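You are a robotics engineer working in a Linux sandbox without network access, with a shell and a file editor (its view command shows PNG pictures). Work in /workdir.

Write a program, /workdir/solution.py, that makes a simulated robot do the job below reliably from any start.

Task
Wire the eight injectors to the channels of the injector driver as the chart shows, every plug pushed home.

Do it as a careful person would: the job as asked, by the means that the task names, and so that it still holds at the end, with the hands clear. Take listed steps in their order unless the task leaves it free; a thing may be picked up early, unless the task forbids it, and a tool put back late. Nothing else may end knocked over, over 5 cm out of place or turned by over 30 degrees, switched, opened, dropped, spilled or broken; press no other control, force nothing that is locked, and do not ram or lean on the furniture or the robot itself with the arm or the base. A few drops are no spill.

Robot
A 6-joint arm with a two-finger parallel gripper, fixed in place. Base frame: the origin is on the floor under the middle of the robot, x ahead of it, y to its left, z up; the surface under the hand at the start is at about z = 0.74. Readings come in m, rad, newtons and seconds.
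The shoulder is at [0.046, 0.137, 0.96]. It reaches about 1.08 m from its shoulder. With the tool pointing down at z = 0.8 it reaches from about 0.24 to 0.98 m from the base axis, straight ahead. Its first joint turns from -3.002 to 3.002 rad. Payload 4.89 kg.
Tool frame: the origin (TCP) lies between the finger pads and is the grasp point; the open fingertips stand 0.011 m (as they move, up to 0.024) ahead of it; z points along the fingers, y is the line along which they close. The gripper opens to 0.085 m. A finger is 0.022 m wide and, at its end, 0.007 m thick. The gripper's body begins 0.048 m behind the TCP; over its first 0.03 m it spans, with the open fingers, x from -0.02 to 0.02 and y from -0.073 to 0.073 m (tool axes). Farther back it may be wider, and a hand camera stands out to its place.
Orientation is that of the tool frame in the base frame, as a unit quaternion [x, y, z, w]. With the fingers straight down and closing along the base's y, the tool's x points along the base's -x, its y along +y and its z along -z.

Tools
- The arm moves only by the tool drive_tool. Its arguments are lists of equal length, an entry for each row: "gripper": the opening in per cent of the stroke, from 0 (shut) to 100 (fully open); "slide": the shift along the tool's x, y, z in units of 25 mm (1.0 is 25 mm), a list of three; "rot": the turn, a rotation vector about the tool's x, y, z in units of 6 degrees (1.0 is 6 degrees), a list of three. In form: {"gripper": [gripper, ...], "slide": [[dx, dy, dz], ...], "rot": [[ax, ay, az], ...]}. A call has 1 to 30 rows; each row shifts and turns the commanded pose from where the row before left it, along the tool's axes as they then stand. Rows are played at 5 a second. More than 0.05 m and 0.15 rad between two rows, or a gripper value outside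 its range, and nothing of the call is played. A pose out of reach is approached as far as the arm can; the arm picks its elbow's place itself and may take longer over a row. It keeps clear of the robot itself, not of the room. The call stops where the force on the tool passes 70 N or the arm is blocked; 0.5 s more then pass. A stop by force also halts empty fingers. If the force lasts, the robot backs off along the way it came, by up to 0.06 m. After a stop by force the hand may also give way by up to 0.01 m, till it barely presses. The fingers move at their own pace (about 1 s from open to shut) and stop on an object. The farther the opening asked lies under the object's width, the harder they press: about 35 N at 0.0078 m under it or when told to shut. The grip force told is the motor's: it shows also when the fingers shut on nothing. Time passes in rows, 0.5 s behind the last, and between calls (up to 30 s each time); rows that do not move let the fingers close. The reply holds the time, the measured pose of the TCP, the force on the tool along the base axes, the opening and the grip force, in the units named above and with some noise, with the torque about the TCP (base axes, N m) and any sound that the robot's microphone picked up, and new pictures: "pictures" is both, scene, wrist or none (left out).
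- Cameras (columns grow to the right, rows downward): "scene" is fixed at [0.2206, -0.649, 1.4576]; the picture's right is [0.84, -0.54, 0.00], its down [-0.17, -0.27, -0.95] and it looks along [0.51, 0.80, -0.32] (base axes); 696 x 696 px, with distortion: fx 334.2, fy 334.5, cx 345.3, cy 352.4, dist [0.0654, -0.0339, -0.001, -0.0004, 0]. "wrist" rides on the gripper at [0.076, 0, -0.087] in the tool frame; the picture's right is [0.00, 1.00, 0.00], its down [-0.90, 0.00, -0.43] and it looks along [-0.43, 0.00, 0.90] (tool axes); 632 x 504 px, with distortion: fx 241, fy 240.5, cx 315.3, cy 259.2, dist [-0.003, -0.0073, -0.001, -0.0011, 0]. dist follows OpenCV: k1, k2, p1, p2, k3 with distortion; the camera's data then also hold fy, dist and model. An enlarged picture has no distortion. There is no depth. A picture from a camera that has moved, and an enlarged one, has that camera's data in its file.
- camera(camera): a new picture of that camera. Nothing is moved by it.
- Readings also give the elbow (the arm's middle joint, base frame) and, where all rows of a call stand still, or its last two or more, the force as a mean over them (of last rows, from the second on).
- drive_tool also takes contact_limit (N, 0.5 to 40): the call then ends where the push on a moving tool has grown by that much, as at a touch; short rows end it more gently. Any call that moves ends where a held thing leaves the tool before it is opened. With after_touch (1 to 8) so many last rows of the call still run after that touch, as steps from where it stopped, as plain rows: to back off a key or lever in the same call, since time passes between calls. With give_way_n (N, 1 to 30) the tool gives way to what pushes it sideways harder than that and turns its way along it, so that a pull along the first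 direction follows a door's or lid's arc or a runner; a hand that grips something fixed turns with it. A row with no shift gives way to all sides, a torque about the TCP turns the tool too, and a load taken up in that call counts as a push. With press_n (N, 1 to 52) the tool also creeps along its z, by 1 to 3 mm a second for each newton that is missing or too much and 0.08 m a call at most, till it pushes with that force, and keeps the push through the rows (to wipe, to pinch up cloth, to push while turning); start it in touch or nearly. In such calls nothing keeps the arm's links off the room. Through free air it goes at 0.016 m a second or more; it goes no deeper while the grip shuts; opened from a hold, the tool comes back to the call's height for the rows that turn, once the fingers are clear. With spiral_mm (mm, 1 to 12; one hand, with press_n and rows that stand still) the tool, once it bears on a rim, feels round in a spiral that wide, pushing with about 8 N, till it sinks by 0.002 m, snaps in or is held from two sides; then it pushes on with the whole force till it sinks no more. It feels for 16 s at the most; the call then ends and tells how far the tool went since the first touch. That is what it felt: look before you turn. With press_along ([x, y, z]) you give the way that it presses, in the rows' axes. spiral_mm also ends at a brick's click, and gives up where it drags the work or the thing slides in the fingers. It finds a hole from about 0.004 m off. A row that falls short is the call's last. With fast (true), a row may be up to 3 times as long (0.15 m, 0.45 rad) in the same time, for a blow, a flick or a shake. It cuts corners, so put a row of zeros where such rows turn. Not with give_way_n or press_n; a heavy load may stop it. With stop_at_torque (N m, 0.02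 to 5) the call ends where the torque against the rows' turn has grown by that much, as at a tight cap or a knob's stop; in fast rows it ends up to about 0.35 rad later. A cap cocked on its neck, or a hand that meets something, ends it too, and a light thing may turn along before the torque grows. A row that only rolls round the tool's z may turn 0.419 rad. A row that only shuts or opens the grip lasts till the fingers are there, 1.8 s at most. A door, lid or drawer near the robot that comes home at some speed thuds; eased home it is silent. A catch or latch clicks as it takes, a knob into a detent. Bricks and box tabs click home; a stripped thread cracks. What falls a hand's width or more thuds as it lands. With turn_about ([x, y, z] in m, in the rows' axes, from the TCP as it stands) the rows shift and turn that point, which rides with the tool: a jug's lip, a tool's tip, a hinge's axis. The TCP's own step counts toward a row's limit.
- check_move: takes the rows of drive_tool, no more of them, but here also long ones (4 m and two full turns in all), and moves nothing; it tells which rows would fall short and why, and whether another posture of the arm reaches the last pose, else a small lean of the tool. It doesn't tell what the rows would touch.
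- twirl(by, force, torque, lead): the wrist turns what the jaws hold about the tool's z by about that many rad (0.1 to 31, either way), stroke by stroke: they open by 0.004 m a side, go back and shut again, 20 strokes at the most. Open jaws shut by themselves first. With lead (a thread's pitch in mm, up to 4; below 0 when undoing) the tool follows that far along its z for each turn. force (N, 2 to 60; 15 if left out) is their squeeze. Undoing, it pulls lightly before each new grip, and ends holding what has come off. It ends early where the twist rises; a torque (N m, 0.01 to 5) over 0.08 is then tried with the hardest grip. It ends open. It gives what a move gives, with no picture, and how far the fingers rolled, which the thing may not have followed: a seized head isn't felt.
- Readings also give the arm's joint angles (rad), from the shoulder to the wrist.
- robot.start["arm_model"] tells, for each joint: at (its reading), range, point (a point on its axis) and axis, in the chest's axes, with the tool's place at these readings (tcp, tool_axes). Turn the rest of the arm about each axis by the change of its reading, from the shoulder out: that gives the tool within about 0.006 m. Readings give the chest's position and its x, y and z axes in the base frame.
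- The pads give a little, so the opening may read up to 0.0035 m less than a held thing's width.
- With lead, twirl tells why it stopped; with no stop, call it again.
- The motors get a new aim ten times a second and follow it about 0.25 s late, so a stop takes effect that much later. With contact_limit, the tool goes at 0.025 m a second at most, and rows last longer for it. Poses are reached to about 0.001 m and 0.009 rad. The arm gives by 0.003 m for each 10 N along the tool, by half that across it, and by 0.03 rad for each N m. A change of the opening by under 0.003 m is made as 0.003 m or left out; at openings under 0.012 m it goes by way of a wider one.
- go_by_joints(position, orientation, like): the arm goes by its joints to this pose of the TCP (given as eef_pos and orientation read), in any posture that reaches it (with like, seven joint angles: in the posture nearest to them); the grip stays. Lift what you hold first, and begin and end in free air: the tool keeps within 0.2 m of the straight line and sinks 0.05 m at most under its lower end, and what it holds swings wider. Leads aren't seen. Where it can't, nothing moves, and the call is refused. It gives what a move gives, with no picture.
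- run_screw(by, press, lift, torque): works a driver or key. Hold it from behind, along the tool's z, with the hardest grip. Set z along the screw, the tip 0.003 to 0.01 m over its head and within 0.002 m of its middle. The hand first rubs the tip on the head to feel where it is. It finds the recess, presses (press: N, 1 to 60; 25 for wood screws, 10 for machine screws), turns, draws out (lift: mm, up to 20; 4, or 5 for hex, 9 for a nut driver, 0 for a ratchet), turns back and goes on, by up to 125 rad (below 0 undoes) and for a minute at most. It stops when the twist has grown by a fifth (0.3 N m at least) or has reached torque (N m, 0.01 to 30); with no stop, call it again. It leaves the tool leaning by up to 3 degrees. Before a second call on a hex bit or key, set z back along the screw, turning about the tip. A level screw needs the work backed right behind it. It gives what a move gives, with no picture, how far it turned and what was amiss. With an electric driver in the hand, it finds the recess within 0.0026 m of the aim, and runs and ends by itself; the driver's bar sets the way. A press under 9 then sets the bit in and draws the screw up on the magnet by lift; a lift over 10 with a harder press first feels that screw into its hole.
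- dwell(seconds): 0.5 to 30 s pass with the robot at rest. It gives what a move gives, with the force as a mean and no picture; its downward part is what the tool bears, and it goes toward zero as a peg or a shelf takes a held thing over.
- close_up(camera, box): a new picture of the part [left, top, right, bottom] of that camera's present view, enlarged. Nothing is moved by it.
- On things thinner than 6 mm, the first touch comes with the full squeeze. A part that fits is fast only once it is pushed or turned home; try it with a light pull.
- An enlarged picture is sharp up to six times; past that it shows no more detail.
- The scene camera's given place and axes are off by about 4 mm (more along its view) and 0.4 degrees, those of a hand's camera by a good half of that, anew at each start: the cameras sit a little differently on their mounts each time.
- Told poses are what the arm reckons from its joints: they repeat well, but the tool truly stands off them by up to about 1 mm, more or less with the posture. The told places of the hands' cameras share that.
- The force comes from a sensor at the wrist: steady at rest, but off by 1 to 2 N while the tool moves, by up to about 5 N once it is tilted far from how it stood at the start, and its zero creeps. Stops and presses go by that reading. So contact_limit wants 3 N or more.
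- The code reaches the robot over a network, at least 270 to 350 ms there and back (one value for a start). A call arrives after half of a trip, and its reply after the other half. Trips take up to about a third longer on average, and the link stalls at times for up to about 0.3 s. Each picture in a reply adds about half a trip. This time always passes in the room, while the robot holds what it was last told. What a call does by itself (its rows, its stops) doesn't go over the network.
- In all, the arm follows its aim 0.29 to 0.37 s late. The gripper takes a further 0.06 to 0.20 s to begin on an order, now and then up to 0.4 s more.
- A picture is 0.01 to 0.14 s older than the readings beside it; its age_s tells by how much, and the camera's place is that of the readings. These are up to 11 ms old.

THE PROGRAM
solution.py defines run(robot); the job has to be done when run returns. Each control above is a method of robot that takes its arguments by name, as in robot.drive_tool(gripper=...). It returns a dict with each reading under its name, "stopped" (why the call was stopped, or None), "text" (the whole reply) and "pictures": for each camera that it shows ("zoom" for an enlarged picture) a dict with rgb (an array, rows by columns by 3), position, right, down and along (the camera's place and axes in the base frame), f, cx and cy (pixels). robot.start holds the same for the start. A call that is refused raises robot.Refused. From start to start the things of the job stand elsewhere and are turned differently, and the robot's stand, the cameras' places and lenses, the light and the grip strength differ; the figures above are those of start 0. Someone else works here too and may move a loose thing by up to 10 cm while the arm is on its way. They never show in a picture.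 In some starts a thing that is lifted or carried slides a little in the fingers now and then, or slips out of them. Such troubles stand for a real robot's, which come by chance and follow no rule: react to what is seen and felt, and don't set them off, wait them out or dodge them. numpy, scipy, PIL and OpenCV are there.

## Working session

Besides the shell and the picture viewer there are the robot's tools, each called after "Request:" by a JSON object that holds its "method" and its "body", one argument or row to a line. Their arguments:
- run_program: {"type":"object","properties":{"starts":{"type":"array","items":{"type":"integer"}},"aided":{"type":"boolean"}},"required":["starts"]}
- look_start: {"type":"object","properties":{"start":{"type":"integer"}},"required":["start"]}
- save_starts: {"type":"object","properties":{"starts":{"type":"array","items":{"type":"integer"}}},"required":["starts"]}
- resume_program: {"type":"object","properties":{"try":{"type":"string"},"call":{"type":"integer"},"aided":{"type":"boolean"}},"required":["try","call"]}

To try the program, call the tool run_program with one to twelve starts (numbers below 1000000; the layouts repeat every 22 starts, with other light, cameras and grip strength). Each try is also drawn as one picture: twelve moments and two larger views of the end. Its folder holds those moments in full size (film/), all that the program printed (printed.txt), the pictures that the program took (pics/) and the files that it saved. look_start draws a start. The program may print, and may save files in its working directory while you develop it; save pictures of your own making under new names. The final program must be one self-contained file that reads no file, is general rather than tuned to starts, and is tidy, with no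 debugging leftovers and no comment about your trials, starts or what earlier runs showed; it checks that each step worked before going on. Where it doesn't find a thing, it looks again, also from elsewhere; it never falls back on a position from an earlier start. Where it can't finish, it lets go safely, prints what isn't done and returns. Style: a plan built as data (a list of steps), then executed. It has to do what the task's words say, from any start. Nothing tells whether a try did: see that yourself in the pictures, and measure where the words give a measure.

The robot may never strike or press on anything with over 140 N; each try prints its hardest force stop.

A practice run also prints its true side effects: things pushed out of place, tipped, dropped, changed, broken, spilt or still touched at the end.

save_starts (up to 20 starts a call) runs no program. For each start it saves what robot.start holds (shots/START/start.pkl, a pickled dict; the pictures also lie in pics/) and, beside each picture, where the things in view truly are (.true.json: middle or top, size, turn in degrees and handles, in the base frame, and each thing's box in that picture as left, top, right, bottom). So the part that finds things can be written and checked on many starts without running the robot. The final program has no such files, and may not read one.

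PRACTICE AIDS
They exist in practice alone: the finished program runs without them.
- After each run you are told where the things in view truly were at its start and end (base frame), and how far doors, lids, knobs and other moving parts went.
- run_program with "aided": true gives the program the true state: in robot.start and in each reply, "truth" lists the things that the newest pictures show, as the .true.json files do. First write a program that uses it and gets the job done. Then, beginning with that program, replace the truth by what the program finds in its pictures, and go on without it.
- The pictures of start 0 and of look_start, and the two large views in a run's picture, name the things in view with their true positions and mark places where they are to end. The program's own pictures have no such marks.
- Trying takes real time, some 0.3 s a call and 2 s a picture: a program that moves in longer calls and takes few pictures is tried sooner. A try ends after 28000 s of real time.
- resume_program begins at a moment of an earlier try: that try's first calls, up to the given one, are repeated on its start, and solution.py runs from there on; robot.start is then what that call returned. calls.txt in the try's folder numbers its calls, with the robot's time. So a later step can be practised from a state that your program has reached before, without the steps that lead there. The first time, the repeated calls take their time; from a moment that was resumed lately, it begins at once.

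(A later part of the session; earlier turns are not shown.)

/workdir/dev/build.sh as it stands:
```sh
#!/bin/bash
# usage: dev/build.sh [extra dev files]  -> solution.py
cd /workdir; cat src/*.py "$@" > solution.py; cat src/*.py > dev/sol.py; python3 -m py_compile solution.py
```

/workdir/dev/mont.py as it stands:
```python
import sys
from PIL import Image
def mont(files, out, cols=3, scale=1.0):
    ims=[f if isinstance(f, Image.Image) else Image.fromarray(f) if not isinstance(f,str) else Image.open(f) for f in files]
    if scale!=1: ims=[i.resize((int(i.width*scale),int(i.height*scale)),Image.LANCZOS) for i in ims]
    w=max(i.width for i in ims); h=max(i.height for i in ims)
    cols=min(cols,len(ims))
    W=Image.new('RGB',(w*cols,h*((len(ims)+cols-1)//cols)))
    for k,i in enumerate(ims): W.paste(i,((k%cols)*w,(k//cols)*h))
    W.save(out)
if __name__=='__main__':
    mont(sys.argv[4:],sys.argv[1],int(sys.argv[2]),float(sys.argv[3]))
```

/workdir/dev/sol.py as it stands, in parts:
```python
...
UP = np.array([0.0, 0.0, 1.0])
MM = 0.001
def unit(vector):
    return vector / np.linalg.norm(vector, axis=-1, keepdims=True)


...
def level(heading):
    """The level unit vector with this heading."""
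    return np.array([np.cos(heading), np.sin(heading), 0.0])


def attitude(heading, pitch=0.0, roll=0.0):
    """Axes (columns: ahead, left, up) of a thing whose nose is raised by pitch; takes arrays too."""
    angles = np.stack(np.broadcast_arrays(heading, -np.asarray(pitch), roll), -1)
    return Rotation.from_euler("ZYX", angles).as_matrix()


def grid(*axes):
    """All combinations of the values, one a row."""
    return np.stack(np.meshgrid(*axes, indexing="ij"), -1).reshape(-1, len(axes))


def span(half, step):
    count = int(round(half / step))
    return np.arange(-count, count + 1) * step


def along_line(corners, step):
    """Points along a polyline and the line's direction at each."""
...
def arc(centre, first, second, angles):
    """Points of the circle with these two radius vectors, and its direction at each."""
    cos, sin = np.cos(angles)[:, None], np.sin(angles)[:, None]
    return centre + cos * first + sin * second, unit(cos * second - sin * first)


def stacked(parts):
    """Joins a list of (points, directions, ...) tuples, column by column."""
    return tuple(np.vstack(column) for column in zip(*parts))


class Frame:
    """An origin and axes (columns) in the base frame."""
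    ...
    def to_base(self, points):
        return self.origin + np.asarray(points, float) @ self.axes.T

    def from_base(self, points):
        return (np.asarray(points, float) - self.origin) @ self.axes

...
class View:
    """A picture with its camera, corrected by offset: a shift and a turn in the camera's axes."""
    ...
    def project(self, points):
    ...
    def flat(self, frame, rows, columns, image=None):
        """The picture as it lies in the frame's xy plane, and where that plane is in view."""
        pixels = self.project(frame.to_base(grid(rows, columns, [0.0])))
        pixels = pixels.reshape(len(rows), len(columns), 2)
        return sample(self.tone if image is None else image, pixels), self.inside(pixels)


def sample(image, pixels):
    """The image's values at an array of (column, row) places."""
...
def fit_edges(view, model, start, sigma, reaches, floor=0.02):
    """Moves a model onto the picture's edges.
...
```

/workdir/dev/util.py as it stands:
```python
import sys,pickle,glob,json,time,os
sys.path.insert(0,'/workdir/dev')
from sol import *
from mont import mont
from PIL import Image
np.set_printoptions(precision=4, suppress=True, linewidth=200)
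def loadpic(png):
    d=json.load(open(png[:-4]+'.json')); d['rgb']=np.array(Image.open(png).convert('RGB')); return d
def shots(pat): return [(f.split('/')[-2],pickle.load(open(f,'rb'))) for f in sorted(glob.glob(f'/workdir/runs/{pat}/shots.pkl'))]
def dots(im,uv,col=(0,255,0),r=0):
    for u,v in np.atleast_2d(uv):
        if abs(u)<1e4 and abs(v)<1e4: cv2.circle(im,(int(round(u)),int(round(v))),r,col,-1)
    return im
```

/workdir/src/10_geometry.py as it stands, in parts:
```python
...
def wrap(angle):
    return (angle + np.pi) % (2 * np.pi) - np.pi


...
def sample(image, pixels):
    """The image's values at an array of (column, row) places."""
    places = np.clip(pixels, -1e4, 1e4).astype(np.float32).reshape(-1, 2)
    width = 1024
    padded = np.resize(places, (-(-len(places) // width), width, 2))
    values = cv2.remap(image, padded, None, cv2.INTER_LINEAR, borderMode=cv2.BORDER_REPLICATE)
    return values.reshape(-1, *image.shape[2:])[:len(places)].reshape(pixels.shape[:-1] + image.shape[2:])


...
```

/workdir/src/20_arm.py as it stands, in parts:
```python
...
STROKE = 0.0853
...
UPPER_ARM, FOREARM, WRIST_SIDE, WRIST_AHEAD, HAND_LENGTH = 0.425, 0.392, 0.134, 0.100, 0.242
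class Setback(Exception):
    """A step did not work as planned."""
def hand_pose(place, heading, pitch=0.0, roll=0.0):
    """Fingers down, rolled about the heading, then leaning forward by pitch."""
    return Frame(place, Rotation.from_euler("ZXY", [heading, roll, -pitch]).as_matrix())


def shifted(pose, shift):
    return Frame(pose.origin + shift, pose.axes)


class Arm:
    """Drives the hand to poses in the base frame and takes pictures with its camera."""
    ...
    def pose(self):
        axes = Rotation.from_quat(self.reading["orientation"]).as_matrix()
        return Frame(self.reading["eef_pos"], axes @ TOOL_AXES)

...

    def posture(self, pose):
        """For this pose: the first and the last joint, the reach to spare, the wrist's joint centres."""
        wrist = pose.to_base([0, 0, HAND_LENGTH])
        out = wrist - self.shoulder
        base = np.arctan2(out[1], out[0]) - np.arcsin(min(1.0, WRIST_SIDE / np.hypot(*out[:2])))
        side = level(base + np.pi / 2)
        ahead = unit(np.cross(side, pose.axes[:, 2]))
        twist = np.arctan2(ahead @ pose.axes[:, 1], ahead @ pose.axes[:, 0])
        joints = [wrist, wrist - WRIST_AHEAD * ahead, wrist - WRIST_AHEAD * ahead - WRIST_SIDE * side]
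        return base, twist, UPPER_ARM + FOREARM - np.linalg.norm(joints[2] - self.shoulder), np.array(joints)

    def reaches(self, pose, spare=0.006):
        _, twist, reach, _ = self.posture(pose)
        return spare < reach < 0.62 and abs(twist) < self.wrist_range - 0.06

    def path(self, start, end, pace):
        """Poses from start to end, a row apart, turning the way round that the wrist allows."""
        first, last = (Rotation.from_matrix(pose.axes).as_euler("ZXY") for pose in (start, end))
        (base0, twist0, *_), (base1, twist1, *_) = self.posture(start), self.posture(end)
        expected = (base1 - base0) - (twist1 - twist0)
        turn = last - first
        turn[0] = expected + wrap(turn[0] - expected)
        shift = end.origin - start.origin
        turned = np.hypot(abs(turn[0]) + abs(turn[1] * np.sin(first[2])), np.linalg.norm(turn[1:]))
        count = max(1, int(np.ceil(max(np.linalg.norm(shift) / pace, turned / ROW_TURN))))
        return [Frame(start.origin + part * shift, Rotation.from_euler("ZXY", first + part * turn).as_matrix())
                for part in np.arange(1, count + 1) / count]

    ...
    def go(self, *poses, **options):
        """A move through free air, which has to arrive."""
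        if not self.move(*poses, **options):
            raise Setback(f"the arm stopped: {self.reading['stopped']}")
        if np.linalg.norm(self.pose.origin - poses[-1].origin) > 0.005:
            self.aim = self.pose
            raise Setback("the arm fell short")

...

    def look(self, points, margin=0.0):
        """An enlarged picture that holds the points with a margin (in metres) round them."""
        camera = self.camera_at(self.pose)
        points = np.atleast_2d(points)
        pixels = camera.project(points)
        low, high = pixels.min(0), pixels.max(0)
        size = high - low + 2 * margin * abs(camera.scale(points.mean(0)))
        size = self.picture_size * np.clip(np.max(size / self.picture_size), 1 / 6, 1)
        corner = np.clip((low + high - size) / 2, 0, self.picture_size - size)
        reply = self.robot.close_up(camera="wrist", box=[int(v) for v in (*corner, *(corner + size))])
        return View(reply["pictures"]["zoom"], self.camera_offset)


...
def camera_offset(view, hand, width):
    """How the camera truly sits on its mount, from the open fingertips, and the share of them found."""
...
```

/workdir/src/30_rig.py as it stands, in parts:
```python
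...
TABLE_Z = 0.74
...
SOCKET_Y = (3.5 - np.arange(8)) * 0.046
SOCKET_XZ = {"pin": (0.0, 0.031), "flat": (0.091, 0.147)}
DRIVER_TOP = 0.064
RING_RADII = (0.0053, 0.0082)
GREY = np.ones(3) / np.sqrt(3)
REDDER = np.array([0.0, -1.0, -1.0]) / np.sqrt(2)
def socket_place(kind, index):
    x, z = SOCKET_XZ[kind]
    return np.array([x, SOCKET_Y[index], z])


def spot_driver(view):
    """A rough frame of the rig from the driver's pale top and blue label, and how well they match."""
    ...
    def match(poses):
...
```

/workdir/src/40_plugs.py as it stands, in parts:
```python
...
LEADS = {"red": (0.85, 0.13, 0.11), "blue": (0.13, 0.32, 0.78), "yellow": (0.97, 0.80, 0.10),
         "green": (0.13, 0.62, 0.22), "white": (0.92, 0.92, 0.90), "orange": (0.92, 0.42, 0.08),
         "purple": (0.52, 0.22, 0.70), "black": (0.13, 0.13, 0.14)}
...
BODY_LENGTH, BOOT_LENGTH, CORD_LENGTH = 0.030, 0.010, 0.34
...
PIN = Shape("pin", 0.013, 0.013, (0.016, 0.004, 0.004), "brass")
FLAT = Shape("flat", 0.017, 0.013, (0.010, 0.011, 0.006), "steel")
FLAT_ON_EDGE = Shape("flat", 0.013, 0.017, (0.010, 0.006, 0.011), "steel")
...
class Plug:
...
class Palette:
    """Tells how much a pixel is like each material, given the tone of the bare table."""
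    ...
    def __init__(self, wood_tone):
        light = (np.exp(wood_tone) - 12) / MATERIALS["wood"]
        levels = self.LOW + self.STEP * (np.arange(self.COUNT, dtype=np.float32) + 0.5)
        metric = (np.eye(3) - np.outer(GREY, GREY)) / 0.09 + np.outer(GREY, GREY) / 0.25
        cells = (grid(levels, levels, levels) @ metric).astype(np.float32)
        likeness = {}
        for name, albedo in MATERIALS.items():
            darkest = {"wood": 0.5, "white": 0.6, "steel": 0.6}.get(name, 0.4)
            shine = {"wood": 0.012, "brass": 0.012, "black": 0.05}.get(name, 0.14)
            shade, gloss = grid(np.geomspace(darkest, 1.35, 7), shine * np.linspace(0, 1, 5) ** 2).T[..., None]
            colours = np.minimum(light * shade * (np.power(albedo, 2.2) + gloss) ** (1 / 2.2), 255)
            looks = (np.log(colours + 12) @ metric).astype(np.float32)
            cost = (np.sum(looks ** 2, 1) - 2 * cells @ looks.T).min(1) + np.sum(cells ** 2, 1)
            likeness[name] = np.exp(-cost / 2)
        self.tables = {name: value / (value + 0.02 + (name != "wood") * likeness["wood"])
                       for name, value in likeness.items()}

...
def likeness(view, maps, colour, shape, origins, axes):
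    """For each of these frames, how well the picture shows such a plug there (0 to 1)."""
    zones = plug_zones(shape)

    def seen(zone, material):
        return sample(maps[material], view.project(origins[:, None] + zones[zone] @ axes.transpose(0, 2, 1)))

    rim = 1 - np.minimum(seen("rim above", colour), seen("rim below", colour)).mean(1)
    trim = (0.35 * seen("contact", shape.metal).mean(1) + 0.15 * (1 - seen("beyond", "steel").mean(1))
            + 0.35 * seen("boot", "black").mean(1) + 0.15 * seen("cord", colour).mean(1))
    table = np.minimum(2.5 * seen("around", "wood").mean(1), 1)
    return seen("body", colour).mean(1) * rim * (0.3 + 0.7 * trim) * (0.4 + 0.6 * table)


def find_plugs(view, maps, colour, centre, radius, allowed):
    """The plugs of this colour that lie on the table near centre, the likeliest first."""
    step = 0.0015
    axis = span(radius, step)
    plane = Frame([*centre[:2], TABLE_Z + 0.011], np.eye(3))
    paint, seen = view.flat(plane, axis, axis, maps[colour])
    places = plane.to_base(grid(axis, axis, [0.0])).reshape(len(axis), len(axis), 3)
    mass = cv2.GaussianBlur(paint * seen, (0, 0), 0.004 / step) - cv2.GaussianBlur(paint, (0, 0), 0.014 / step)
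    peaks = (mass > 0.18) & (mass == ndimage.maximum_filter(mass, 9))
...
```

Request:
{"method": "run_program", "body": {
  "starts": [9]
}}

```text
start 9: the program ran to its end; ended at 33 s after 100 calls; force stops 0; side effects: none; picture: runs/011_start9/film.png
truly, at the start (base frame, m): red injector lead middle [0.428, 0.502, 0.743]; red pin plug middle [0.477, 0.4, 0.746], turned -144.0 degrees; red flat plug middle [0.509, 0.427, 0.746], turned -144.0 degrees; blue injector lead middle [0.45, 0.568, 0.743]; blue pin plug middle [0.514, 0.475, 0.746], turned -135.0 degrees; blue flat plug middle [0.542, 0.506, 0.746], turned -135.0 degrees; yellow injector lead middle [0.492, 0.63, 0.743]; yellow pin plug middle [0.563, 0.541, 0.746], turned -130.0 degrees; yellow flat plug middle [0.588, 0.575, 0.746], turned -130.0 degrees; green injector lead middle [0.541, 0.691, 0.743]; green pin plug middle [0.612, 0.602, 0.746], turned -131.0 degrees; green flat plug middle [0.637, 0.636, 0.746], turned -131.0 degrees; white injector lead middle [0.837, -0.026, 0.743]; white pin plug middle [0.787, 0.076, 0.746], turned 15.0 degrees; white flat plug middle [0.828, 0.084, 0.746], turned 15.0 degrees; orange injector lead middle [0.975, 0.021, 0.743]
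truly, at the end (base frame, m): red injector lead middle [0.428, 0.502, 0.743]; red pin plug middle [0.477, 0.4, 0.746], turned -144.0 degrees; red flat plug middle [0.509, 0.427, 0.746], turned -144.0 degrees; blue injector lead middle [0.45, 0.568, 0.743]; blue pin plug middle [0.514, 0.475, 0.746], turned -135.0 degrees; blue flat plug middle [0.542, 0.506, 0.746], turned -135.0 degrees; yellow injector lead middle [0.492, 0.63, 0.743]; yellow pin plug middle [0.563, 0.541, 0.746], turned -130.0 degrees; yellow flat plug middle [0.588, 0.575, 0.746], turned -130.0 degrees; green injector lead middle [0.541, 0.691, 0.743]; green pin plug middle [0.612, 0.602, 0.746], turned -131.0 degrees; green flat plug middle [0.637, 0.636, 0.746], turned -131.0 degrees; white injector lead middle [0.837, -0.026, 0.743]; white pin plug middle [0.787, 0.076, 0.746], turned 15.0 degrees; white flat plug middle [0.828, 0.084, 0.746], turned 15.0 degrees; orange injector lead middle [0.975, 0.021, 0.743]
-60 0.77   0.05/0.15:body  0.16/0.21:body  0.24/0.26:body  0.32/0.31:body  0.40/0.36:body
-60 0.87  -0.40/0.21:body -0.21/0.25:body -0.06/0.30:body  0.06/0.34:body  0.17/0.39:body
-60 1.0  -0.60/0.32:body -0.43/0.35:body -0.27/0.38:body -0.14/0.42:body -0.01/0.46:body
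-60 1.15  -0.59/0.46:body -0.46/0.48:body -0.32/0.50:body -0.20/0.53:body -0.07/0.56:body
-60 1.3  -0.46/0.60:body -0.35/0.62:body -0.23/0.64:body -0.12/0.66:body  0.00/0.68:body
0 0.77   0.05/0.15:ok    0.16/0.21:ok    0.24/0.26:ok    0.32/0.31:ok    0.40/0.36:ok  
0 0.87  -0.40/0.21:ok   -0.21/0.25:ok   -0.06/0.30:ok    0.06/0.34:ok    0.17/0.39:ok  
0 1.0  -0.60/0.32:ok   -0.43/0.35:ok   -0.27/0.38:ok   -0.14/0.42:ok   -0.01/0.46:ok  
0 1.15  -0.59/0.46:ok   -0.46/0.48:ok   -0.32/0.50:ok   -0.20/0.53:ok   -0.07/0.56:ok  
0 1.3  -0.46/0.60:ok   -0.35/0.62:ok   -0.23/0.64:ok   -0.12/0.66:ok    0.00/0.68:ok  
45 0.77   0.05/0.15:ok    0.16/0.21:ok    0.24/0.26:ok    0.32/0.31:ok    0.40/0.36:ok  
45 0.87  -0.40/0.21:ok   -0.21/0.25:ok   -0.06/0.30:ok    0.06/0.34:ok    0.17/0.39:ok  
45 1.0  -0.60/0.32:ok   -0.43/0.35:ok   -0.27/0.38:ok   -0.14/0.42:ok   -0.01/0.46:ok  
45 1.15  -0.59/0.46:ok   -0.46/0.48:ok   -0.32/0.50:ok   -0.20/0.53:ok   -0.07/0.56:ok  
45 1.3  -0.46/0.60:ok   -0.35/0.62:ok   -0.23/0.64:ok   -0.12/0.66:ok    0.00/0.68:ok  
80 0.77   0.05/0.15:ok    0.16/0.21:ok    0.24/0.26:ok    0.32/0.31:ok    0.40/0.36:ok  
80 0.87  -0.40/0.21:body -0.21/0.25:ok   -0.06/0.30:ok    0.06/0.34:ok    0.17/0.39:ok  
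80 1.0  -0.60/0.32:body -0.43/0.35:body -0.27/0.38:ok   -0.14/0.42:ok   -0.01/0.46:ok  
80 1.15  -0.59/0.46:body -0.46/0.48:body -0.32/0.50:body -0.20/0.53:ok   -0.07/0.56:ok  
80 1.3  -0.46/0.60:body -0.35/0.62:body -0.23/0.64:ok   -0.12/0.66:ok    0.00/0.68:ok
```

```bash
cd /workdir && python3 - <<'E'
s=open('src/20_arm.py').read()
old=s[s.index('    def posture(self, pose):'):s.index('    def path(self')]
new='''    def posture(self, pose):
        """For this pose: the first and the last joint's angle, and where the forearm ends."""
        wrist = pose.to_base([0, 0, HAND_LENGTH]) - self.shoulder
        base = np.arctan2(wrist[1], wrist[0]) - np.arcsin(min(1.0, WRIST_SIDE / np.hypot(*wrist[:2])))
        side = level(base + np.pi / 2)
        ahead = unit(np.cross(side, pose.axes[:, 2]))
        twist = np.arctan2(ahead @ pose.axes[:, 1], ahead @ pose.axes[:, 0])
        return base, twist, wrist - WRIST_AHEAD * ahead - WRIST_SIDE * side

    def reaches(self, pose, spare=0.008):
        """Whether the arm gets there with reach to spare and its elbow clear of the robot's body."""
        base, twist, forearm_end = self.posture(pose)
        reach = np.linalg.norm(forearm_end)
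        if not 0.17 < reach < UPPER_ARM + FOREARM - spare or abs(twist) > self.wrist_range - 0.05:
            return False
        bend = np.arccos((UPPER_ARM ** 2 + reach ** 2 - FOREARM ** 2) / (2 * UPPER_ARM * reach))
        lean_back = bend - np.arctan2(forearm_end @ level(base), forearm_end[2])
        return lean_back < 0.55 and UPPER_ARM * np.sin(lean_back) * abs(np.sin(base)) < 0.08

    def nearest_reached(self, pose):
        """The pose, drawn towards the middle of the arm's range as far as need be."""
        middle = self.shoulder + 0.55 * unit((pose.origin - self.shoulder) * [1, 1, 0]) + 0.05 * UP
        poses = (shifted(pose, part * (middle - pose.origin)) for part in np.linspace(0, 1, 41))
        return next((near for near in poses if self.reaches(near, 0.015)), pose)

'''
s=s.replace(old,new).replace("(base0, twist0, *_), (base1, twist1, *_)","(base0, twist0, _), (base1, twist1, _)")
open('src/20_arm.py','w').write(s)

s=open('src/30_rig.py').read()
s=s.replace('SOCKET_XZ = {"pin": (0.0, 0.031), "flat": (0.091, 0.147)}','SOCKET_XZ = {"pin": (0.0, 0.030), "flat": (0.090, 0.146)}')
s=s.replace('RING_RADII = (0.0053, 0.0082)\n','''RIG_BOXES = (((0.0, -0.188, 0.0), (0.06, 0.188, DRIVER_TOP)), ((0.004, -0.211, 0.0), (0.15, 0.211, 0.009)),
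             ((0.09, -0.195, 0.0), (0.155, 0.195, 0.10)), ((0.09, -0.178, 0.10), (0.16, 0.178, 0.175)))
''')
s+='''def socket_outline(kind):
    """The edges of a socket's mark about its middle, and how the colour changes across them, inwards."""
    if kind == "pin":
        edges = [(arc(np.zeros(3), [0, r, 0], [0, 0, r], np.radians(np.arange(0, 360, 10))), change)
                 for r, change in ((0.0087, REDDER), (0.0055, -REDDER))]
    else:
        edges = [(along_line([[0, w, -h], [0, w, h], [0, -w, h], [0, -w, -h], [0, w, -h]], MM), change)
                 for w, h, change in ((0.0071, 0.00465, GREY), (0.0058, 0.00315, -GREY))]
    return stacked([(points, directions, np.tile(change, (len(points), 1))) for (points, directions), change in edges])


def fit_rig(view, rough):
    """The rig's frame from the eight red rings, and the share of their edges found."""
    points, directions, change = socket_outline("pin")
    points, directions, change = stacked([(points + socket_place("pin", k), directions, change) for k in range(8)])

    def frame(values):
        return Frame(rough.to_base(values[:3]), attitude(rough.heading + values[3]))

    def model(values):
        rig = frame(values)
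        return rig.to_base(points), directions @ rig.axes.T, change

    values, found = fit_edges(view, model, np.zeros(4), [0.01, 0.01, 0.002, 0.06], (25, 20, 15, 10, 6, 4, 2, 1.5))
    return frame(values * [1, 1, 0, 1]), found


def fit_socket(view, socket, kind, hand, gap):
    """A socket's frame as it shows between the fingers, and the share of its edges found."""
    points, directions, change = socket_outline(kind)
    points, directions = socket.to_base(points), directions @ socket.axes.T
    shown = np.abs(hand.from_base(points)[:, 1]) < gap / 2
    shift, found = fit_edges(view, lambda shift: (points[shown] + shift, directions[shown], change[shown]),
                             np.zeros(3), [0.0015] * 3, (20, 12, 6, 3, 2), floor=0.012)
    return shifted(socket, shift), found


# --------------------------------------------------------------------------- the chart
# Its frame lies in the middle of its lower edge: x up its face, y to the left, z out of its face.

CHART_SIZE, CHART_LEAN = (0.302, 0.424), np.radians(60)
CHART_Y = 0.114 - 0.0424 * np.arange(8)
LETTER_ROW, NUMBER_ROW, STUB = 0.1355, 0.228, 0.0235


def find_chart(view, rig):
    """The chart's frame from its rows of red squares and black discs, and how well they match."""
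    zones = {"red": grid(LETTER_ROW + np.array([-0.013, 0.013]), np.r_[CHART_Y - 0.013, CHART_Y + 0.013], [0]),
             "black": grid([NUMBER_ROW], np.r_[CHART_Y - 0.0135, CHART_Y + 0.0135], [0]),
             "pale": np.vstack([grid([0.06, LETTER_ROW + 0.023], CHART_Y, [0]),
                                grid([LETTER_ROW, NUMBER_ROW], np.r_[CHART_Y + 0.0212, CHART_Y[-1] - 0.023], [0])])}
    poses = grid(np.arange(0.16, 0.42, 0.008), span(0.22, 0.006), np.radians(span(30, 5)))
    for keep, step in ((20, 0.003), (3, 0.001), (1, 0.0005), (1, 0)):
        origins, axes = rig.to_base(poses * [1, 1, 0]), attitude(rig.heading + poses[:, 2], CHART_LEAN)
        red, black, pale = (sample(view.tone, view.project(origins[:, None] + zone @ axes.transpose(0, 2, 1)))
                            for zone in zones.values())
        paper = pale.mean(1, keepdims=True)
        red, black, pale = red - paper, black - paper, pale - paper
        tests = [(red[..., 0] - red[..., 1]) / 0.8, -black[..., 0] / 0.9, 1 + pale[..., 1] / 0.7]
        scores = np.prod([np.clip(test, 0, 1).mean(1) for test in tests], 0)
        best = np.argsort(-scores)[:keep]
        poses = (poses[best, None] + step * grid(span(2, 1), span(2, 1), span(12, 6))).reshape(-1, 3)
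    return Frame(origins[best[0]], axes[best[0]]), float(scores[best[0]])


def read_chart(view, chart):
    """The injector that each channel's line leads to, or None if the lines are not clear."""
    rows, columns = np.arange(LETTER_ROW + 0.02, NUMBER_ROW - 0.02, MM / 2), span(0.2, MM / 2)
    tone, _ = view.flat(chart, rows, columns)
    ink = ndimage.maximum_filter(np.median(tone[..., 1]) - tone[..., 1], 5) > 0.3
    parts = np.linspace(0.05, 0.95, 60)
    x = LETTER_ROW + STUB + parts * (NUMBER_ROW - LETTER_ROW - 2 * STUB)
    y = CHART_Y[:, None, None] * (1 - parts) + CHART_Y[None, :, None] * parts
    drawn = ink[np.rint((x - rows[0]) / (MM / 2)).astype(int), np.rint((y - columns[0]) / (MM / 2)).astype(int)].mean(2)
    channels, injectors = optimize.linear_sum_assignment(-drawn)
    return injectors.tolist() if drawn[channels, injectors].min() > 0.85 else None


'''
open('src/30_rig.py','w').write(s)
E
dev/build.sh; cat > dev/t_chart.py <<'E'
from util import *
for n,s in shots('009*'):
    off,f=camera_offset(View(s['fingers']),Frame(*s['fingers_pose']),s['width'])
    rig,q=fit_rig(View(s['rings'],off),Frame(*s['rig'])); v=View(s['chart'],off)
    t=time.time(); c,sc=find_chart(v,rig); print(n,round(q,2),rig.from_base(c.origin),np.degrees(c.heading-rig.heading).round(1),round(sc,2),round(time.time()-t,2),read_chart(v,c))
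    c,sc=find_chart(View(s['over'],off),rig); print('   over',rig.from_base(c.origin),np.degrees(c.heading-rig.heading).round(1),round(sc,2))
E
python3 dev/t_chart.py
```

```text
009_start10 1.0 [ 0.227 -0.133  0.   ] 1.5 0.87 0.42 None
   over [ 0.2295 -0.1315  0.    ] 2.1 0.42
009_start13 1.0 [ 0.2455 -0.022   0.    ] 0.7 0.93 0.3 None
   over [ 0.247 -0.022  0.   ] 1.4 0.1
009_start3 1.0 [0.256 0.074 0.   ] -1.5 0.94 0.29 None
   over [0.2575 0.0755 0.    ] -1.2 0.25
009_start4 1.0 [0.2355 0.027  0.    ] -6.0 0.95 0.37 None
   over [0.236 0.032 0.   ] -6.4 0.48
009_start7 1.0 [ 0.241 -0.102  0.   ] 0.3 0.94 0.28 [0, 1, 6, 2, 3, 4, 5, 7]
   over [ 0.242  -0.1055  0.    ] 0.7 0.26
```

```bash
cd /workdir && cat > dev/t_chart.py <<'E'
from util import *
ims=[]
for n,s in shots('009*')[1:4]:
    off,f=camera_offset(View(s['fingers']),Frame(*s['fingers_pose']),s['width'])
    rig,q=fit_rig(View(s['rings'],off),Frame(*s['rig'])); v=View(s['chart'],off)
    c,sc=find_chart(v,rig)
    rows=np.arange(.26,.105,-.0005); cols=np.arange(.22,-.22,-.0005)
    im,_=v.flat(c,rows,cols,v.rgb); im=im.copy()
    for x in (LETTER_ROW,LETTER_ROW+STUB,NUMBER_ROW-STUB,NUMBER_ROW):
        dots(im,[((.22-y)/.0005,(.26-x)/.0005) for y in CHART_Y],(0,255,0),2)
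    ims.append(im)
mont(ims,'pics/a.png',1,1)
E
python3 dev/t_chart.py
```

```text
(no output)
```

View /workdir/pics/a.png

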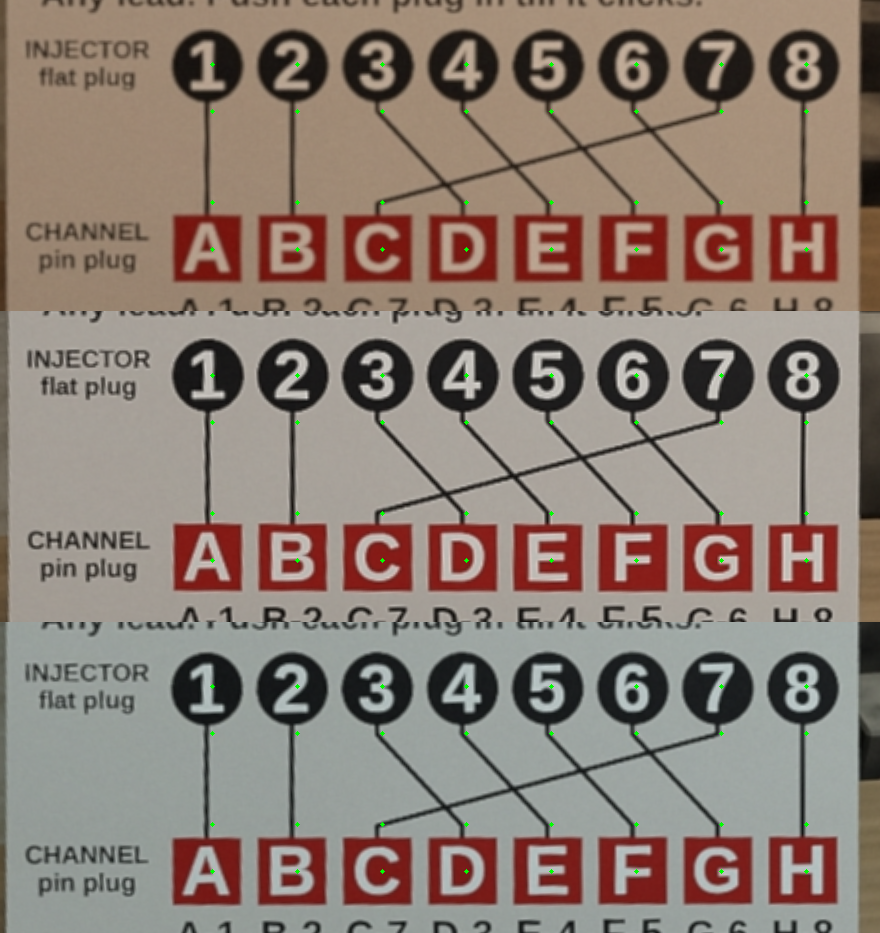

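```bash
cd /workdir && python3 - <<'E'
s=open('src/30_rig.py').read()
s=s.replace("CHART_Y = 0.114 - 0.0424 * np.arange(8)","CHART_Y = 0.1145 - 0.0426 * np.arange(8)").replace("CHART_Y + 0.0212","CHART_Y + 0.0213").replace("np.r_[CHART_Y - 0.013, CHART_Y + 0.013]","np.r_[CHART_Y - 0.014, CHART_Y + 0.014]")
s=s[:s.index('def read_chart')]+'''def read_chart(view, chart):
    """The injector that each channel's line leads to, or None if the lines are not clear."""
    step = MM / 2
    rows, columns = np.arange(LETTER_ROW + 0.015, NUMBER_ROW - 0.015, step), span(0.2, step)
    green = view.flat(chart, rows, columns)[0][..., 1]
    ink = ndimage.maximum_filter(ndimage.grey_closing(green, 15) - green, 3) > 0.25
    parts = np.linspace(0.05, 0.95, 60)
    x = LETTER_ROW + STUB + parts * (NUMBER_ROW - LETTER_ROW - 2 * STUB)
    y = CHART_Y[:, None, None] * (1 - parts) + CHART_Y[None, :, None] * parts
    readings = []
    for up, left in grid(span(0.003, step), span(0.003, step)):
        drawn = ink[np.rint((x + up - rows[0]) / step).astype(int),
                    np.rint((y + left - columns[0]) / step).astype(int)].mean(2)
        channels, injectors = optimize.linear_sum_assignment(-drawn)
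        readings.append((drawn[channels, injectors].min(), injectors.tolist()))
    clearness, injectors = max(readings)
    return injectors if clearness > 0.85 else None


'''
open('src/30_rig.py','w').write(s)

s=open('src/40_plugs.py').read()
s=s.replace('''            shade, gloss = grid(np.geomspace(darkest, 1.35, 7), shine * np.linspace(0, 1, 5) ** 2).T[..., None]
''','''            shade, gloss = grid(np.geomspace(darkest, 1.35, 7), shine * np.linspace(0, 1, 5) ** 2).T[..., None]
            gloss = gloss * np.minimum(shade, 1) ** 3
''')
s=s.replace("return seen(\"body\", colour).mean(1) * rim *","return seen(\"body\", colour).mean(1) ** 2 * rim ** 2 *")
s=s[:s.index('def find_plugs')]+'''def blobs(view, paint, centre, radius):
    """Places on the table near centre where the paint lies as thick as a plug's body, the thickest first."""
    step = 0.0015
    axis = span(radius, step)
    plane = Frame([*centre[:2], TABLE_Z + 0.011], np.eye(3))
    paint, seen = view.flat(plane, axis, axis, paint)
    mass = cv2.GaussianBlur(paint * seen, (0, 0), 0.005 / step) - cv2.GaussianBlur(paint, (0, 0), 0.016 / step)
    rows, columns = np.nonzero((mass > 0.2) & (mass == ndimage.maximum_filter(mass, 11)))
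    order = np.argsort(-mass[rows, columns])
    return plane.to_base(np.column_stack([axis[rows], axis[columns], 0 * rows]))[order]


def fit_lying_plug(view, maps, colour, place):
    """The plug lying on the table near that place which best explains the picture."""
    fits = []
    for shape in (PIN, FLAT, FLAT_ON_EDGE):
        poses = np.array([[*place[:2], 0.0]])
        for reach, sway, turn, keep in ((span(0.009, 0.003), span(0.002, 0.002), span(180, 10), 6),
                                        (span(0.002, 0.001), span(0.002, 0.001), span(6, 3), 1),
                                        (span(0.001, 0.0005), span(0.001, 0.0005), span(3, 1), 1)):
            moves = grid(reach, sway, np.radians(turn))
            headings = (poses[:, 2:] + moves[:, 2]).ravel()
            axes = attitude(headings)
            shifts = np.einsum("nij,nj->ni", axes[:, :, :2], np.tile(moves[:, :2], (len(poses), 1)))
            middles = np.repeat(poses * [1, 1, 0], len(moves), 0) + shifts + (TABLE_Z + shape.height / 2) * UP
            origins = middles + BODY_LENGTH / 2 * axes[:, :, 0]
            scores = likeness(view, maps, colour, shape, origins, axes)
            best = np.argsort(-scores)[:keep]
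            poses = np.column_stack([middles[best, :2], headings[best]])
        fits.append(Plug(colour, shape, Frame(origins[best[0]], axes[best[0]]), float(scores[best[0]])))
    return max(fits, key=lambda plug: plug.score)


'''
open('src/40_plugs.py','w').write(s)
E
cat > src/50_bench.py <<'E'
# --------------------------------------------------------------------------- the bench

TRAVEL_HEIGHT = 0.21
HAND_BALLS = np.array([[x, side * y, z, radius] for side in (1, -1) for x, y, z, radius in (
    (0.006, 0.016, -0.016, 0.005), (-0.006, 0.016, -0.016, 0.005), (0, 0.016, 0.0, 0.011), (0, 0.028, 0.018, 0.014),
    (0, 0.040, 0.042, 0.016), (0, 0.048, 0.07, 0.02), (0, 0, 0.10, 0.04), (0, 0, 0.15, 0.042), (0, 0, 0.2, 0.045),
    (0, 0, 0.26, 0.065), (-0.08, 0.006, 0.097, 0.026))])


class Bench:
    """What is known of the workplace, and the looking that finds it out."""

    def __init__(self, arm):
        self.arm = arm
        self.rig = self.chart = self.palette = self.wiring = None

    def over_rig(self, x, y, z, pitch=0.0, turn=0.0):
        """A pose of the hand in the rig's frame, angles in degrees."""
        return hand_pose(self.rig.to_base([x, y, z]), self.rig.heading + np.radians(turn), np.radians(pitch))

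    def socket(self, kind, index):
        return Frame(self.rig.to_base(socket_place(kind, index)), self.rig.axes)

    def distance(self, points):
        """How far the points are from the rig and the chart."""
        boxes = [(self.rig, low, high) for low, high in RIG_BOXES]
        if self.chart is not None:
            boxes.append((self.chart, (0, -CHART_SIZE[1] / 2, -0.03), (CHART_SIZE[0], CHART_SIZE[1] / 2, 0.002)))
        local = [(frame.from_base(points), low, high) for frame, low, high in boxes]
        return np.min([np.linalg.norm(p - np.clip(p, low, high), axis=-1) for p, low, high in local], 0)

    def clearance(self, pose):
        return float(np.min(self.distance(pose.to_base(HAND_BALLS[:, :3])) - HAND_BALLS[:, 3]))

    def travel(self, pose, **options):
        """Takes the empty hand to the pose, over the top of the rig and its leads."""
        def raised(low):
            return self.arm.nearest_reached(shifted(low, max(0.0, TABLE_Z + TRAVEL_HEIGHT - low.origin[2]) * UP))

        stops = [raised(end) for end in (self.arm.aim, pose) if end.origin[2] < TABLE_Z + TRAVEL_HEIGHT - 0.01]
        self.arm.go(*stops, pose, **options)

    def view_from(self, pose, points, margin=0.0):
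        self.travel(self.arm.nearest_reached(pose), rest=1)
        return self.arm.look(points, margin)

    def find_rig(self):
        """Spots the driver from above, sets the camera right and measures the rig by its rings."""
        arm = self.arm
        azimuth = np.arctan2(*(arm.pose.origin - arm.shoulder)[1::-1])
        arm.go(hand_pose(arm.shoulder + 0.55 * level(azimuth) + 0.18 * UP, arm.pose.heading), opening=STROKE)
        for bearing in (np.clip(azimuth, -0.4, 0.4), 0.5, -0.2, -0.7, 1.0):
            arm.go(hand_pose(arm.shoulder + 0.44 * level(bearing) + 0.28 * UP, bearing, 0.1), rest=1)
            view = arm.look()
            self.rig, score = spot_driver(view)
            if score > 0.33 and self.measure_rig():
                return
        raise Setback("the injector driver was not found")

    def measure_rig(self):
        arm = self.arm
        tips = [[-0.011, -0.05, -0.011], [-0.011, 0.05, -0.011], [0.011, 0, 0.012]]
        self.travel(self.over_rig(-0.13, 0, 0.08), rest=1)
        offset, found = camera_offset(arm.look(arm.pose.to_base(tips), 0.008), arm.pose, arm.width)
        if found < 0.7:
            return False
        arm.camera_offset = arm.camera_offset + offset
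        arm.go(arm.nearest_reached(self.over_rig(-0.08, 0, 0.15, 35)), rest=1)
        view = arm.look([self.socket("pin", k).origin for k in (0, 7)], 0.03)
        self.rig, found = fit_rig(view, self.rig)
        bare = self.rig.to_base(grid(np.linspace(-0.08, -0.015, 10), span(0.13, 0.01), [0]))
        self.palette = Palette(np.median(sample(view.tone, view.project(bare)), 0))
        return found > 0.9

    def study_chart(self):
        """Finds the chart and reads from it which injector belongs to each channel."""
        for x, y, z, pitch in ((0.09, 0, 0.40, 35), (0.05, 0.1, 0.36, 30), (0.05, -0.1, 0.36, 30)):
            chart, score = find_chart(self.view_from(self.over_rig(x, y, z, pitch), None), self.rig)
            if score < 0.2:
                continue
            view = self.arm.look(chart.to_base(grid([LETTER_ROW, NUMBER_ROW], CHART_Y, [0])), 0.04)
            chart, score = find_chart(view, self.rig)
            self.wiring = read_chart(view, chart)
            if self.wiring is not None:
                self.chart = chart
                return
        raise Setback("the chart could not be read")

    def spot_plugs(self, view, colours, centre, radius):
        """Rough places of plug bodies of these colours that lie on the table in the view."""
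        maps = self.palette.paint(view)
        ring = 0.022 * np.array([level(angle) for angle in np.radians(np.arange(0, 360, 20))]) - 0.011 * UP
        spots = []
        for colour in colours:
            places = blobs(view, maps[colour], centre, radius)
            sight = places[:, None] + np.linspace(0, 0.6, 60)[:, None] * (view.eye - places[:, None])
            on_table = sample(maps["wood"], view.project(places[:, None] + ring)).mean(1) > 0.25
            spots += [(colour, place) for place in places[on_table & (self.distance(sight).min(1) > 0)][:4]]
        return spots

    def examine(self, colour, place):
        """The plug near that place, from an enlarged picture."""
        view = self.arm.look(place, 0.05)
        return fit_lying_plug(view, self.palette.paint(view), colour, place)


E
python3 - <<'E'
s=open('/workdir/src/20_arm.py').read()
s=s.replace('''    def look(self, points, margin=0.0):
        """An enlarged picture that holds the points with a margin (in metres) round them."""
''','''    def look(self, points=None, margin=0.0):
        """A picture, enlarged so that it holds the points with a margin (in metres) round them."""
        if points is None:
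            return View(self.robot.camera(camera="wrist")["pictures"]["wrist"], self.camera_offset)
''')
open('/workdir/src/20_arm.py','w').write(s)
E
cat > dev/hooks.py <<'E'


# ---- dev hooks
import pickle, sys, traceback
LOG = []
class Proxy:
    def __init__(s, robot): s.r = robot; s.n = 0; s.start = robot.start; s.t = 0; s.last = None
    def __getattr__(s, name):
        f = getattr(s.r, name)
        def call(**k):
            s.n += 1; r = f(**k); s.t = r.get('t', s.t); s.last = r; return r
        return call
_look = Arm.look
def look(self, points=None, margin=0.0):
    v = _look(self, points, margin)
    fr = sys._getframe(1); names = []
    while fr and len(names) < 4: names.append(fr.f_code.co_name); fr = fr.f_back
    LOG.append(dict(n=self.robot.n, who=names, pose=(self.pose.origin, self.pose.axes), width=self.width, offset=self.camera_offset.copy(), points=points, truth=self.robot.last.get('truth')))
    return v
Arm.look = look
_pal = Palette.__init__
def pal(self, wood): _pal(self, wood); self.wood = wood
Palette.__init__ = pal
def note(**k): LOG[-1].update(k)
def save(bench):
    fr = lambda f: None if f is None else (f.origin, f.axes)
    pickle.dump(dict(log=LOG, rig=fr(bench.rig), chart=fr(bench.chart), wood=getattr(bench.palette, 'wood', None)), open('log.pkl', 'wb'))
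def R(bench, p): return np.round(bench.rig.from_base(p)*1000).astype(int).tolist()
E
cat > dev/survey3.py <<'E'


def run(robot):
    arm = Arm(Proxy(robot)); b = Bench(arm)
    try:
        b.find_rig(); b.study_chart()
        print(b.rig.origin[:2].round(3), np.degrees(b.rig.heading).round(1), 'chart', R(b, b.chart.origin), b.wiring)
        for s, cols in ((1, list(LEADS)[:4]), (-1, list(LEADS)[4:])):
            view = b.view_from(b.over_rig(0.02, s*0.31, 0.29), None)
            for colour, place in b.spot_plugs(view, cols, b.rig.to_base([0, s*0.28, 0]), 0.24):
                p = b.examine(colour, place); note(colour=colour, place=place)
    except Exception: traceback.print_exc()
    save(b)
E
cat >> dev/util.py <<'E'
class Run:
    def __init__(s,d):
        s.dir=d if d.startswith('/') else '/workdir/runs/'+d; s.name=s.dir.split('/')[-1]
        s.d=pickle.load(open(s.dir+'/log.pkl','rb')); s.log=s.d['log']; s.rig=Frame(*s.d['rig']) if s.d['rig'] else None
        s.chart=Frame(*s.d['chart']) if s.d['chart'] else None; s._pal=None
    @property
    def pal(s):
        if s._pal is None: s._pal=Palette(s.d['wood'])
        return s._pal
    def view(s,e):
        return View(loadpic(glob.glob(f"{s.dir}/pics/{e['n']:03d}_*.png")[0]),e['offset'])
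    def bench(s):
        b=Bench(None); b.rig=s.rig; b.chart=s.chart; b.palette=s.pal; return b
def runs(pat): return [Run(os.path.dirname(f)) for f in sorted(glob.glob(f'/workdir/runs/{pat}/log.pkl'),key=lambda f:(f.split('/')[-2][:3],int(f.split('start')[-1].split('/')[0])))]
E
cat > dev/t_chart.py <<'E'
from util import *
for n,s in shots('009*'):
    off,f=camera_offset(View(s['fingers']),Frame(*s['fingers_pose']),s['width'])
    rig,q=fit_rig(View(s['rings'],off),Frame(*s['rig'])); v=View(s['chart'],off)
    c,sc=find_chart(v,rig); print(n,round(sc,2),read_chart(v,c))
E
dev/build.sh dev/hooks.py dev/survey3.py; python3 dev/t_chart.py; df -h /workdir | tail -1
```

```text
009_start10 0.88 None
009_start13 0.94 [0, 1, 6, 2, 3, 4, 5, 7]
009_start3 0.96 [0, 1, 6, 2, 3, 4, 5, 7]
009_start4 0.95 [0, 1, 6, 2, 3, 4, 5, 7]
009_start7 0.93 [0, 1, 6, 2, 3, 4, 5, 7]
/dev/vda        252G  1.7G   80G   3% /
```

Request:
{"method": "run_program", "body": {
  "starts": [9,10]
}}

```text
start 9: the program ran to its end; ended at 40 s after 42 calls; force stops 0; side effects: none; picture: runs/012_start9/film.png
truly, at the start (base frame, m): red injector lead middle [0.428, 0.502, 0.743]; red pin plug middle [0.477, 0.4, 0.746], turned -144.0 degrees; red flat plug middle [0.509, 0.427, 0.746], turned -144.0 degrees; blue injector lead middle [0.45, 0.568, 0.743]; blue pin plug middle [0.514, 0.475, 0.746], turned -135.0 degrees; blue flat plug middle [0.542, 0.506, 0.746], turned -135.0 degrees; yellow injector lead middle [0.492, 0.63, 0.743]; yellow pin plug middle [0.563, 0.541, 0.746], turned -130.0 degrees; yellow flat plug middle [0.588, 0.575, 0.746], turned -130.0 degrees; green injector lead middle [0.541, 0.691, 0.743]; green pin plug middle [0.612, 0.602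, 0.746], turned -131.0 degrees; green flat plug middle [0.637, 0.636, 0.746], turned -131.0 degrees; white injector lead middle [0.837, -0.026, 0.743]; white pin plug middle [0.787, 0.076, 0.746], turned 15.0 degrees; white flat plug middle [0.828, 0.084, 0.746], turned 15.0 degrees; orange injector lead middle [0.975, 0.021, 0.743]
truly, at the end (base frame, m): red injector lead middle [0.428, 0.502, 0.743]; red pin plug middle [0.477, 0.4, 0.746], turned -144.0 degrees; red flat plug middle [0.509, 0.427, 0.746], turned -144.0 degrees; blue injector lead middle [0.45, 0.568, 0.743]; blue pin plug middle [0.514, 0.475, 0.746], turned -135.0 degrees; blue flat plug middle [0.542, 0.506, 0.746], turned -135.0 degrees; yellow injector lead middle [0.492, 0.63, 0.743]; yellow pin plug middle [0.563, 0.541, 0.746], turned -130.0 degrees; yellow flat plug middle [0.588, 0.575, 0.746], turned -130.0 degrees; green injector lead middle [0.541, 0.691, 0.743]; green pin plug middle [0.612, 0.602, 0.746], turned -131.0 degrees; green flat plug middle [0.637, 0.636, 0.746], turned -131.0 degrees; white injector lead middle [0.837, -0.026, 0.743]; white pin plug middle [0.787, 0.076, 0.746], turned 15.0 degrees; white flat plug middle [0.828, 0.084, 0.746], turned 15.0 degrees; orange injector lead middle [0.975, 0.021, 0.743]
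[0.71 0.3 ] 45.1 chart [240, 59, 0] [0, 1, 6, 2, 3, 4, 5, 7]

start 10: the program ran to its end; ended at 20 s after 12 calls; force stops 0; side effects: none; picture: runs/012_start10/film.png
truly, at the start (base frame, m): red injector lead middle [0.555, -0.06, 0.744]; red pin plug middle [0.46, -0.109, 0.746], turned 116.0 degrees; red flat plug middle [0.481, -0.145, 0.746], turned 116.0 degrees; blue injector lead middle [0.582, 0.035, 0.743]; blue pin plug middle [0.494, -0.036, 0.746], turned 140.0 degrees; blue flat plug middle [0.528, -0.061, 0.746], turned 140.0 degrees; yellow injector lead middle [0.733, -0.02, 0.743]; yellow pin plug middle [0.68, -0.121, 0.746], turned 163.0 degrees; yellow flat plug middle [0.721, -0.13, 0.746], turned 163.0 degrees; green injector lead middle [0.746, -0.253, 0.743]; green pin plug middle [0.712, -0.361, 0.746], turned 173.0 degrees; green flat plug middle [0.754, -0.363, 0.746], turned 173.0 degrees; white injector lead middle [0.173, -0.413, 0.743]; white pin plug middle [0.209, -0.306, 0.746], turned -29.0 degrees; white flat plug middle [0.244, -0.329, 0.746], turned -29.0 degrees; orange injector lead middle [0.15, -0.524, 0.743]
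truly, at the end (base frame, m): red injector lead middle [0.555, -0.06, 0.744]; red pin plug middle [0.46, -0.109, 0.746], turned 116.0 degrees; red flat plug middle [0.481, -0.145, 0.746], turned 116.0 degrees; blue injector lead middle [0.582, 0.035, 0.743]; blue pin plug middle [0.494, -0.036, 0.746], turned 140.0 degrees; blue flat plug middle [0.528, -0.061, 0.746], turned 140.0 degrees; yellow injector lead middle [0.733, -0.02, 0.743]; yellow pin plug middle [0.68, -0.121, 0.746], turned 163.0 degrees; yellow flat plug middle [0.721, -0.13, 0.746], turned 163.0 degrees; green injector lead middle [0.746, -0.253, 0.743]; green pin plug middle [0.712, -0.361, 0.746], turned 173.0 degrees; green flat plug middle [0.754, -0.363, 0.746], turned 173.0 degrees; white injector lead middle [0.173, -0.413, 0.743]; white pin plug middle [0.209, -0.306, 0.746], turned -29.0 degrees; white flat plug middle [0.244, -0.329, 0.746], turned -29.0 degrees; orange injector lead middle [0.15, -0.524, 0.743]
[ 0.442 -0.287] -45.1 chart [224, -126, 0] [0, 1, 6, 2, 3, 4, 5, 7]
Traceback (most recent call last):
  File "solution.py", line 795, in run
    for colour, place in b.spot_plugs(view, cols, b.rig.to_base([0, s*0.28, 0]), 0.24):
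                         ~~~~~~~~~~~~^^^^^^^^^^^^^^^^^^^^^^^^^^^^^^^^^^^^^^^^^^^^^^^^^
  File "solution.py", line 748, in spot_plugs
    on_table = sample(maps["wood"], view.project(places[:, None] + ring)).mean(1) > 0.25
               ~~~~~~^^^^^^^^^^^^^^^^^^^^^^^^^^^^^^^^^^^^^^^^^^^^^^^^^^^^
  File "solution.py", line 155, in sample
    values = cv2.remap(image, padded, None, cv2.INTER_LINEAR, borderMode=cv2.BORDER_REPLICATE)
cv2.error: OpenCV(4.12.0) /io/opencv/modules/imgproc/src/imgwarp.cpp:1703: error: (-215:Assertion failed) !_map1.empty() in function 'remap'
```

```bash
cd /workdir && python3 - <<'E'
s=open('src/10_geometry.py').read()
s=s.replace("padded = np.resize(places, (-(-len(places) // width), width, 2))","padded = np.resize(places, (len(places) // width + 1, width, 2))")
open('src/10_geometry.py','w').write(s)
E
dev/build.sh dev/hooks.py dev/survey3.py; cat > dev/t_det.py <<'E'
from util import *
for r in runs(sys.argv[1]):
    b=r.bench(); line=r.name+': '; last=None
    for e in r.log:
        if e['who'][0]=='examine':
            v=r.view(e); p=fit_lying_plug(v,r.pal.paint(v),e['colour'],e['place'])
            if e['colour']!=last: line+=f"\n   {e['colour']:7s}"; last=e['colour']
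            L=r.rig.from_base(p.middle)*1e3
            line+=f" | {'edge' if p.shape is FLAT_ON_EDGE else p.shape.kind} {p.score:.2f} ({L[0]:.0f},{L[1]:.0f},{np.degrees(wrap(p.frame.heading-r.rig.heading)):.0f})"
    print(line)
E
python3 dev/t_det.py '012*'; python3 - <<'E'
import sys; sys.path.insert(0,'/workdir/dev')
from util import *
a,b=runs('012*')
v=b.view(b.log[-1]); M=b.pal.paint(v)
z=[a.view(e).rgb for e in a.log if e.get('colour')=='black'][:1]
mont([v.rgb]+z,'/workdir/pics/a.png',2,1)
E
```

```text
Traceback (most recent call last):
  File "/workdir/dev/t_det.py", line 6, in <module>
    v=r.view(e); p=fit_lying_plug(v,r.pal.paint(v),e['colour'],e['place'])
  File "/workdir/dev/util.py", line 24, in view
    return View(loadpic(glob.glob(f"{s.dir}/pics/{e['n']:03d}_*.png")[0]),e['offset'])
                        ~~~~~~~~~~~~~~~~~~~~~~~~~~~~~~~~~~~~~~~~~~~~~^^^
IndexError: list index out of range
Traceback (most recent call last):
  File "<stdin>", line 5, in <module>
  File "/workdir/dev/util.py", line 24, in view
    return View(loadpic(glob.glob(f"{s.dir}/pics/{e['n']:03d}_*.png")[0]),e['offset'])
                        ~~~~~~~~~~~~~~~~~~~~~~~~~~~~~~~~~~~~~~~~~~~~~^^^
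IndexError: list index out of range
```

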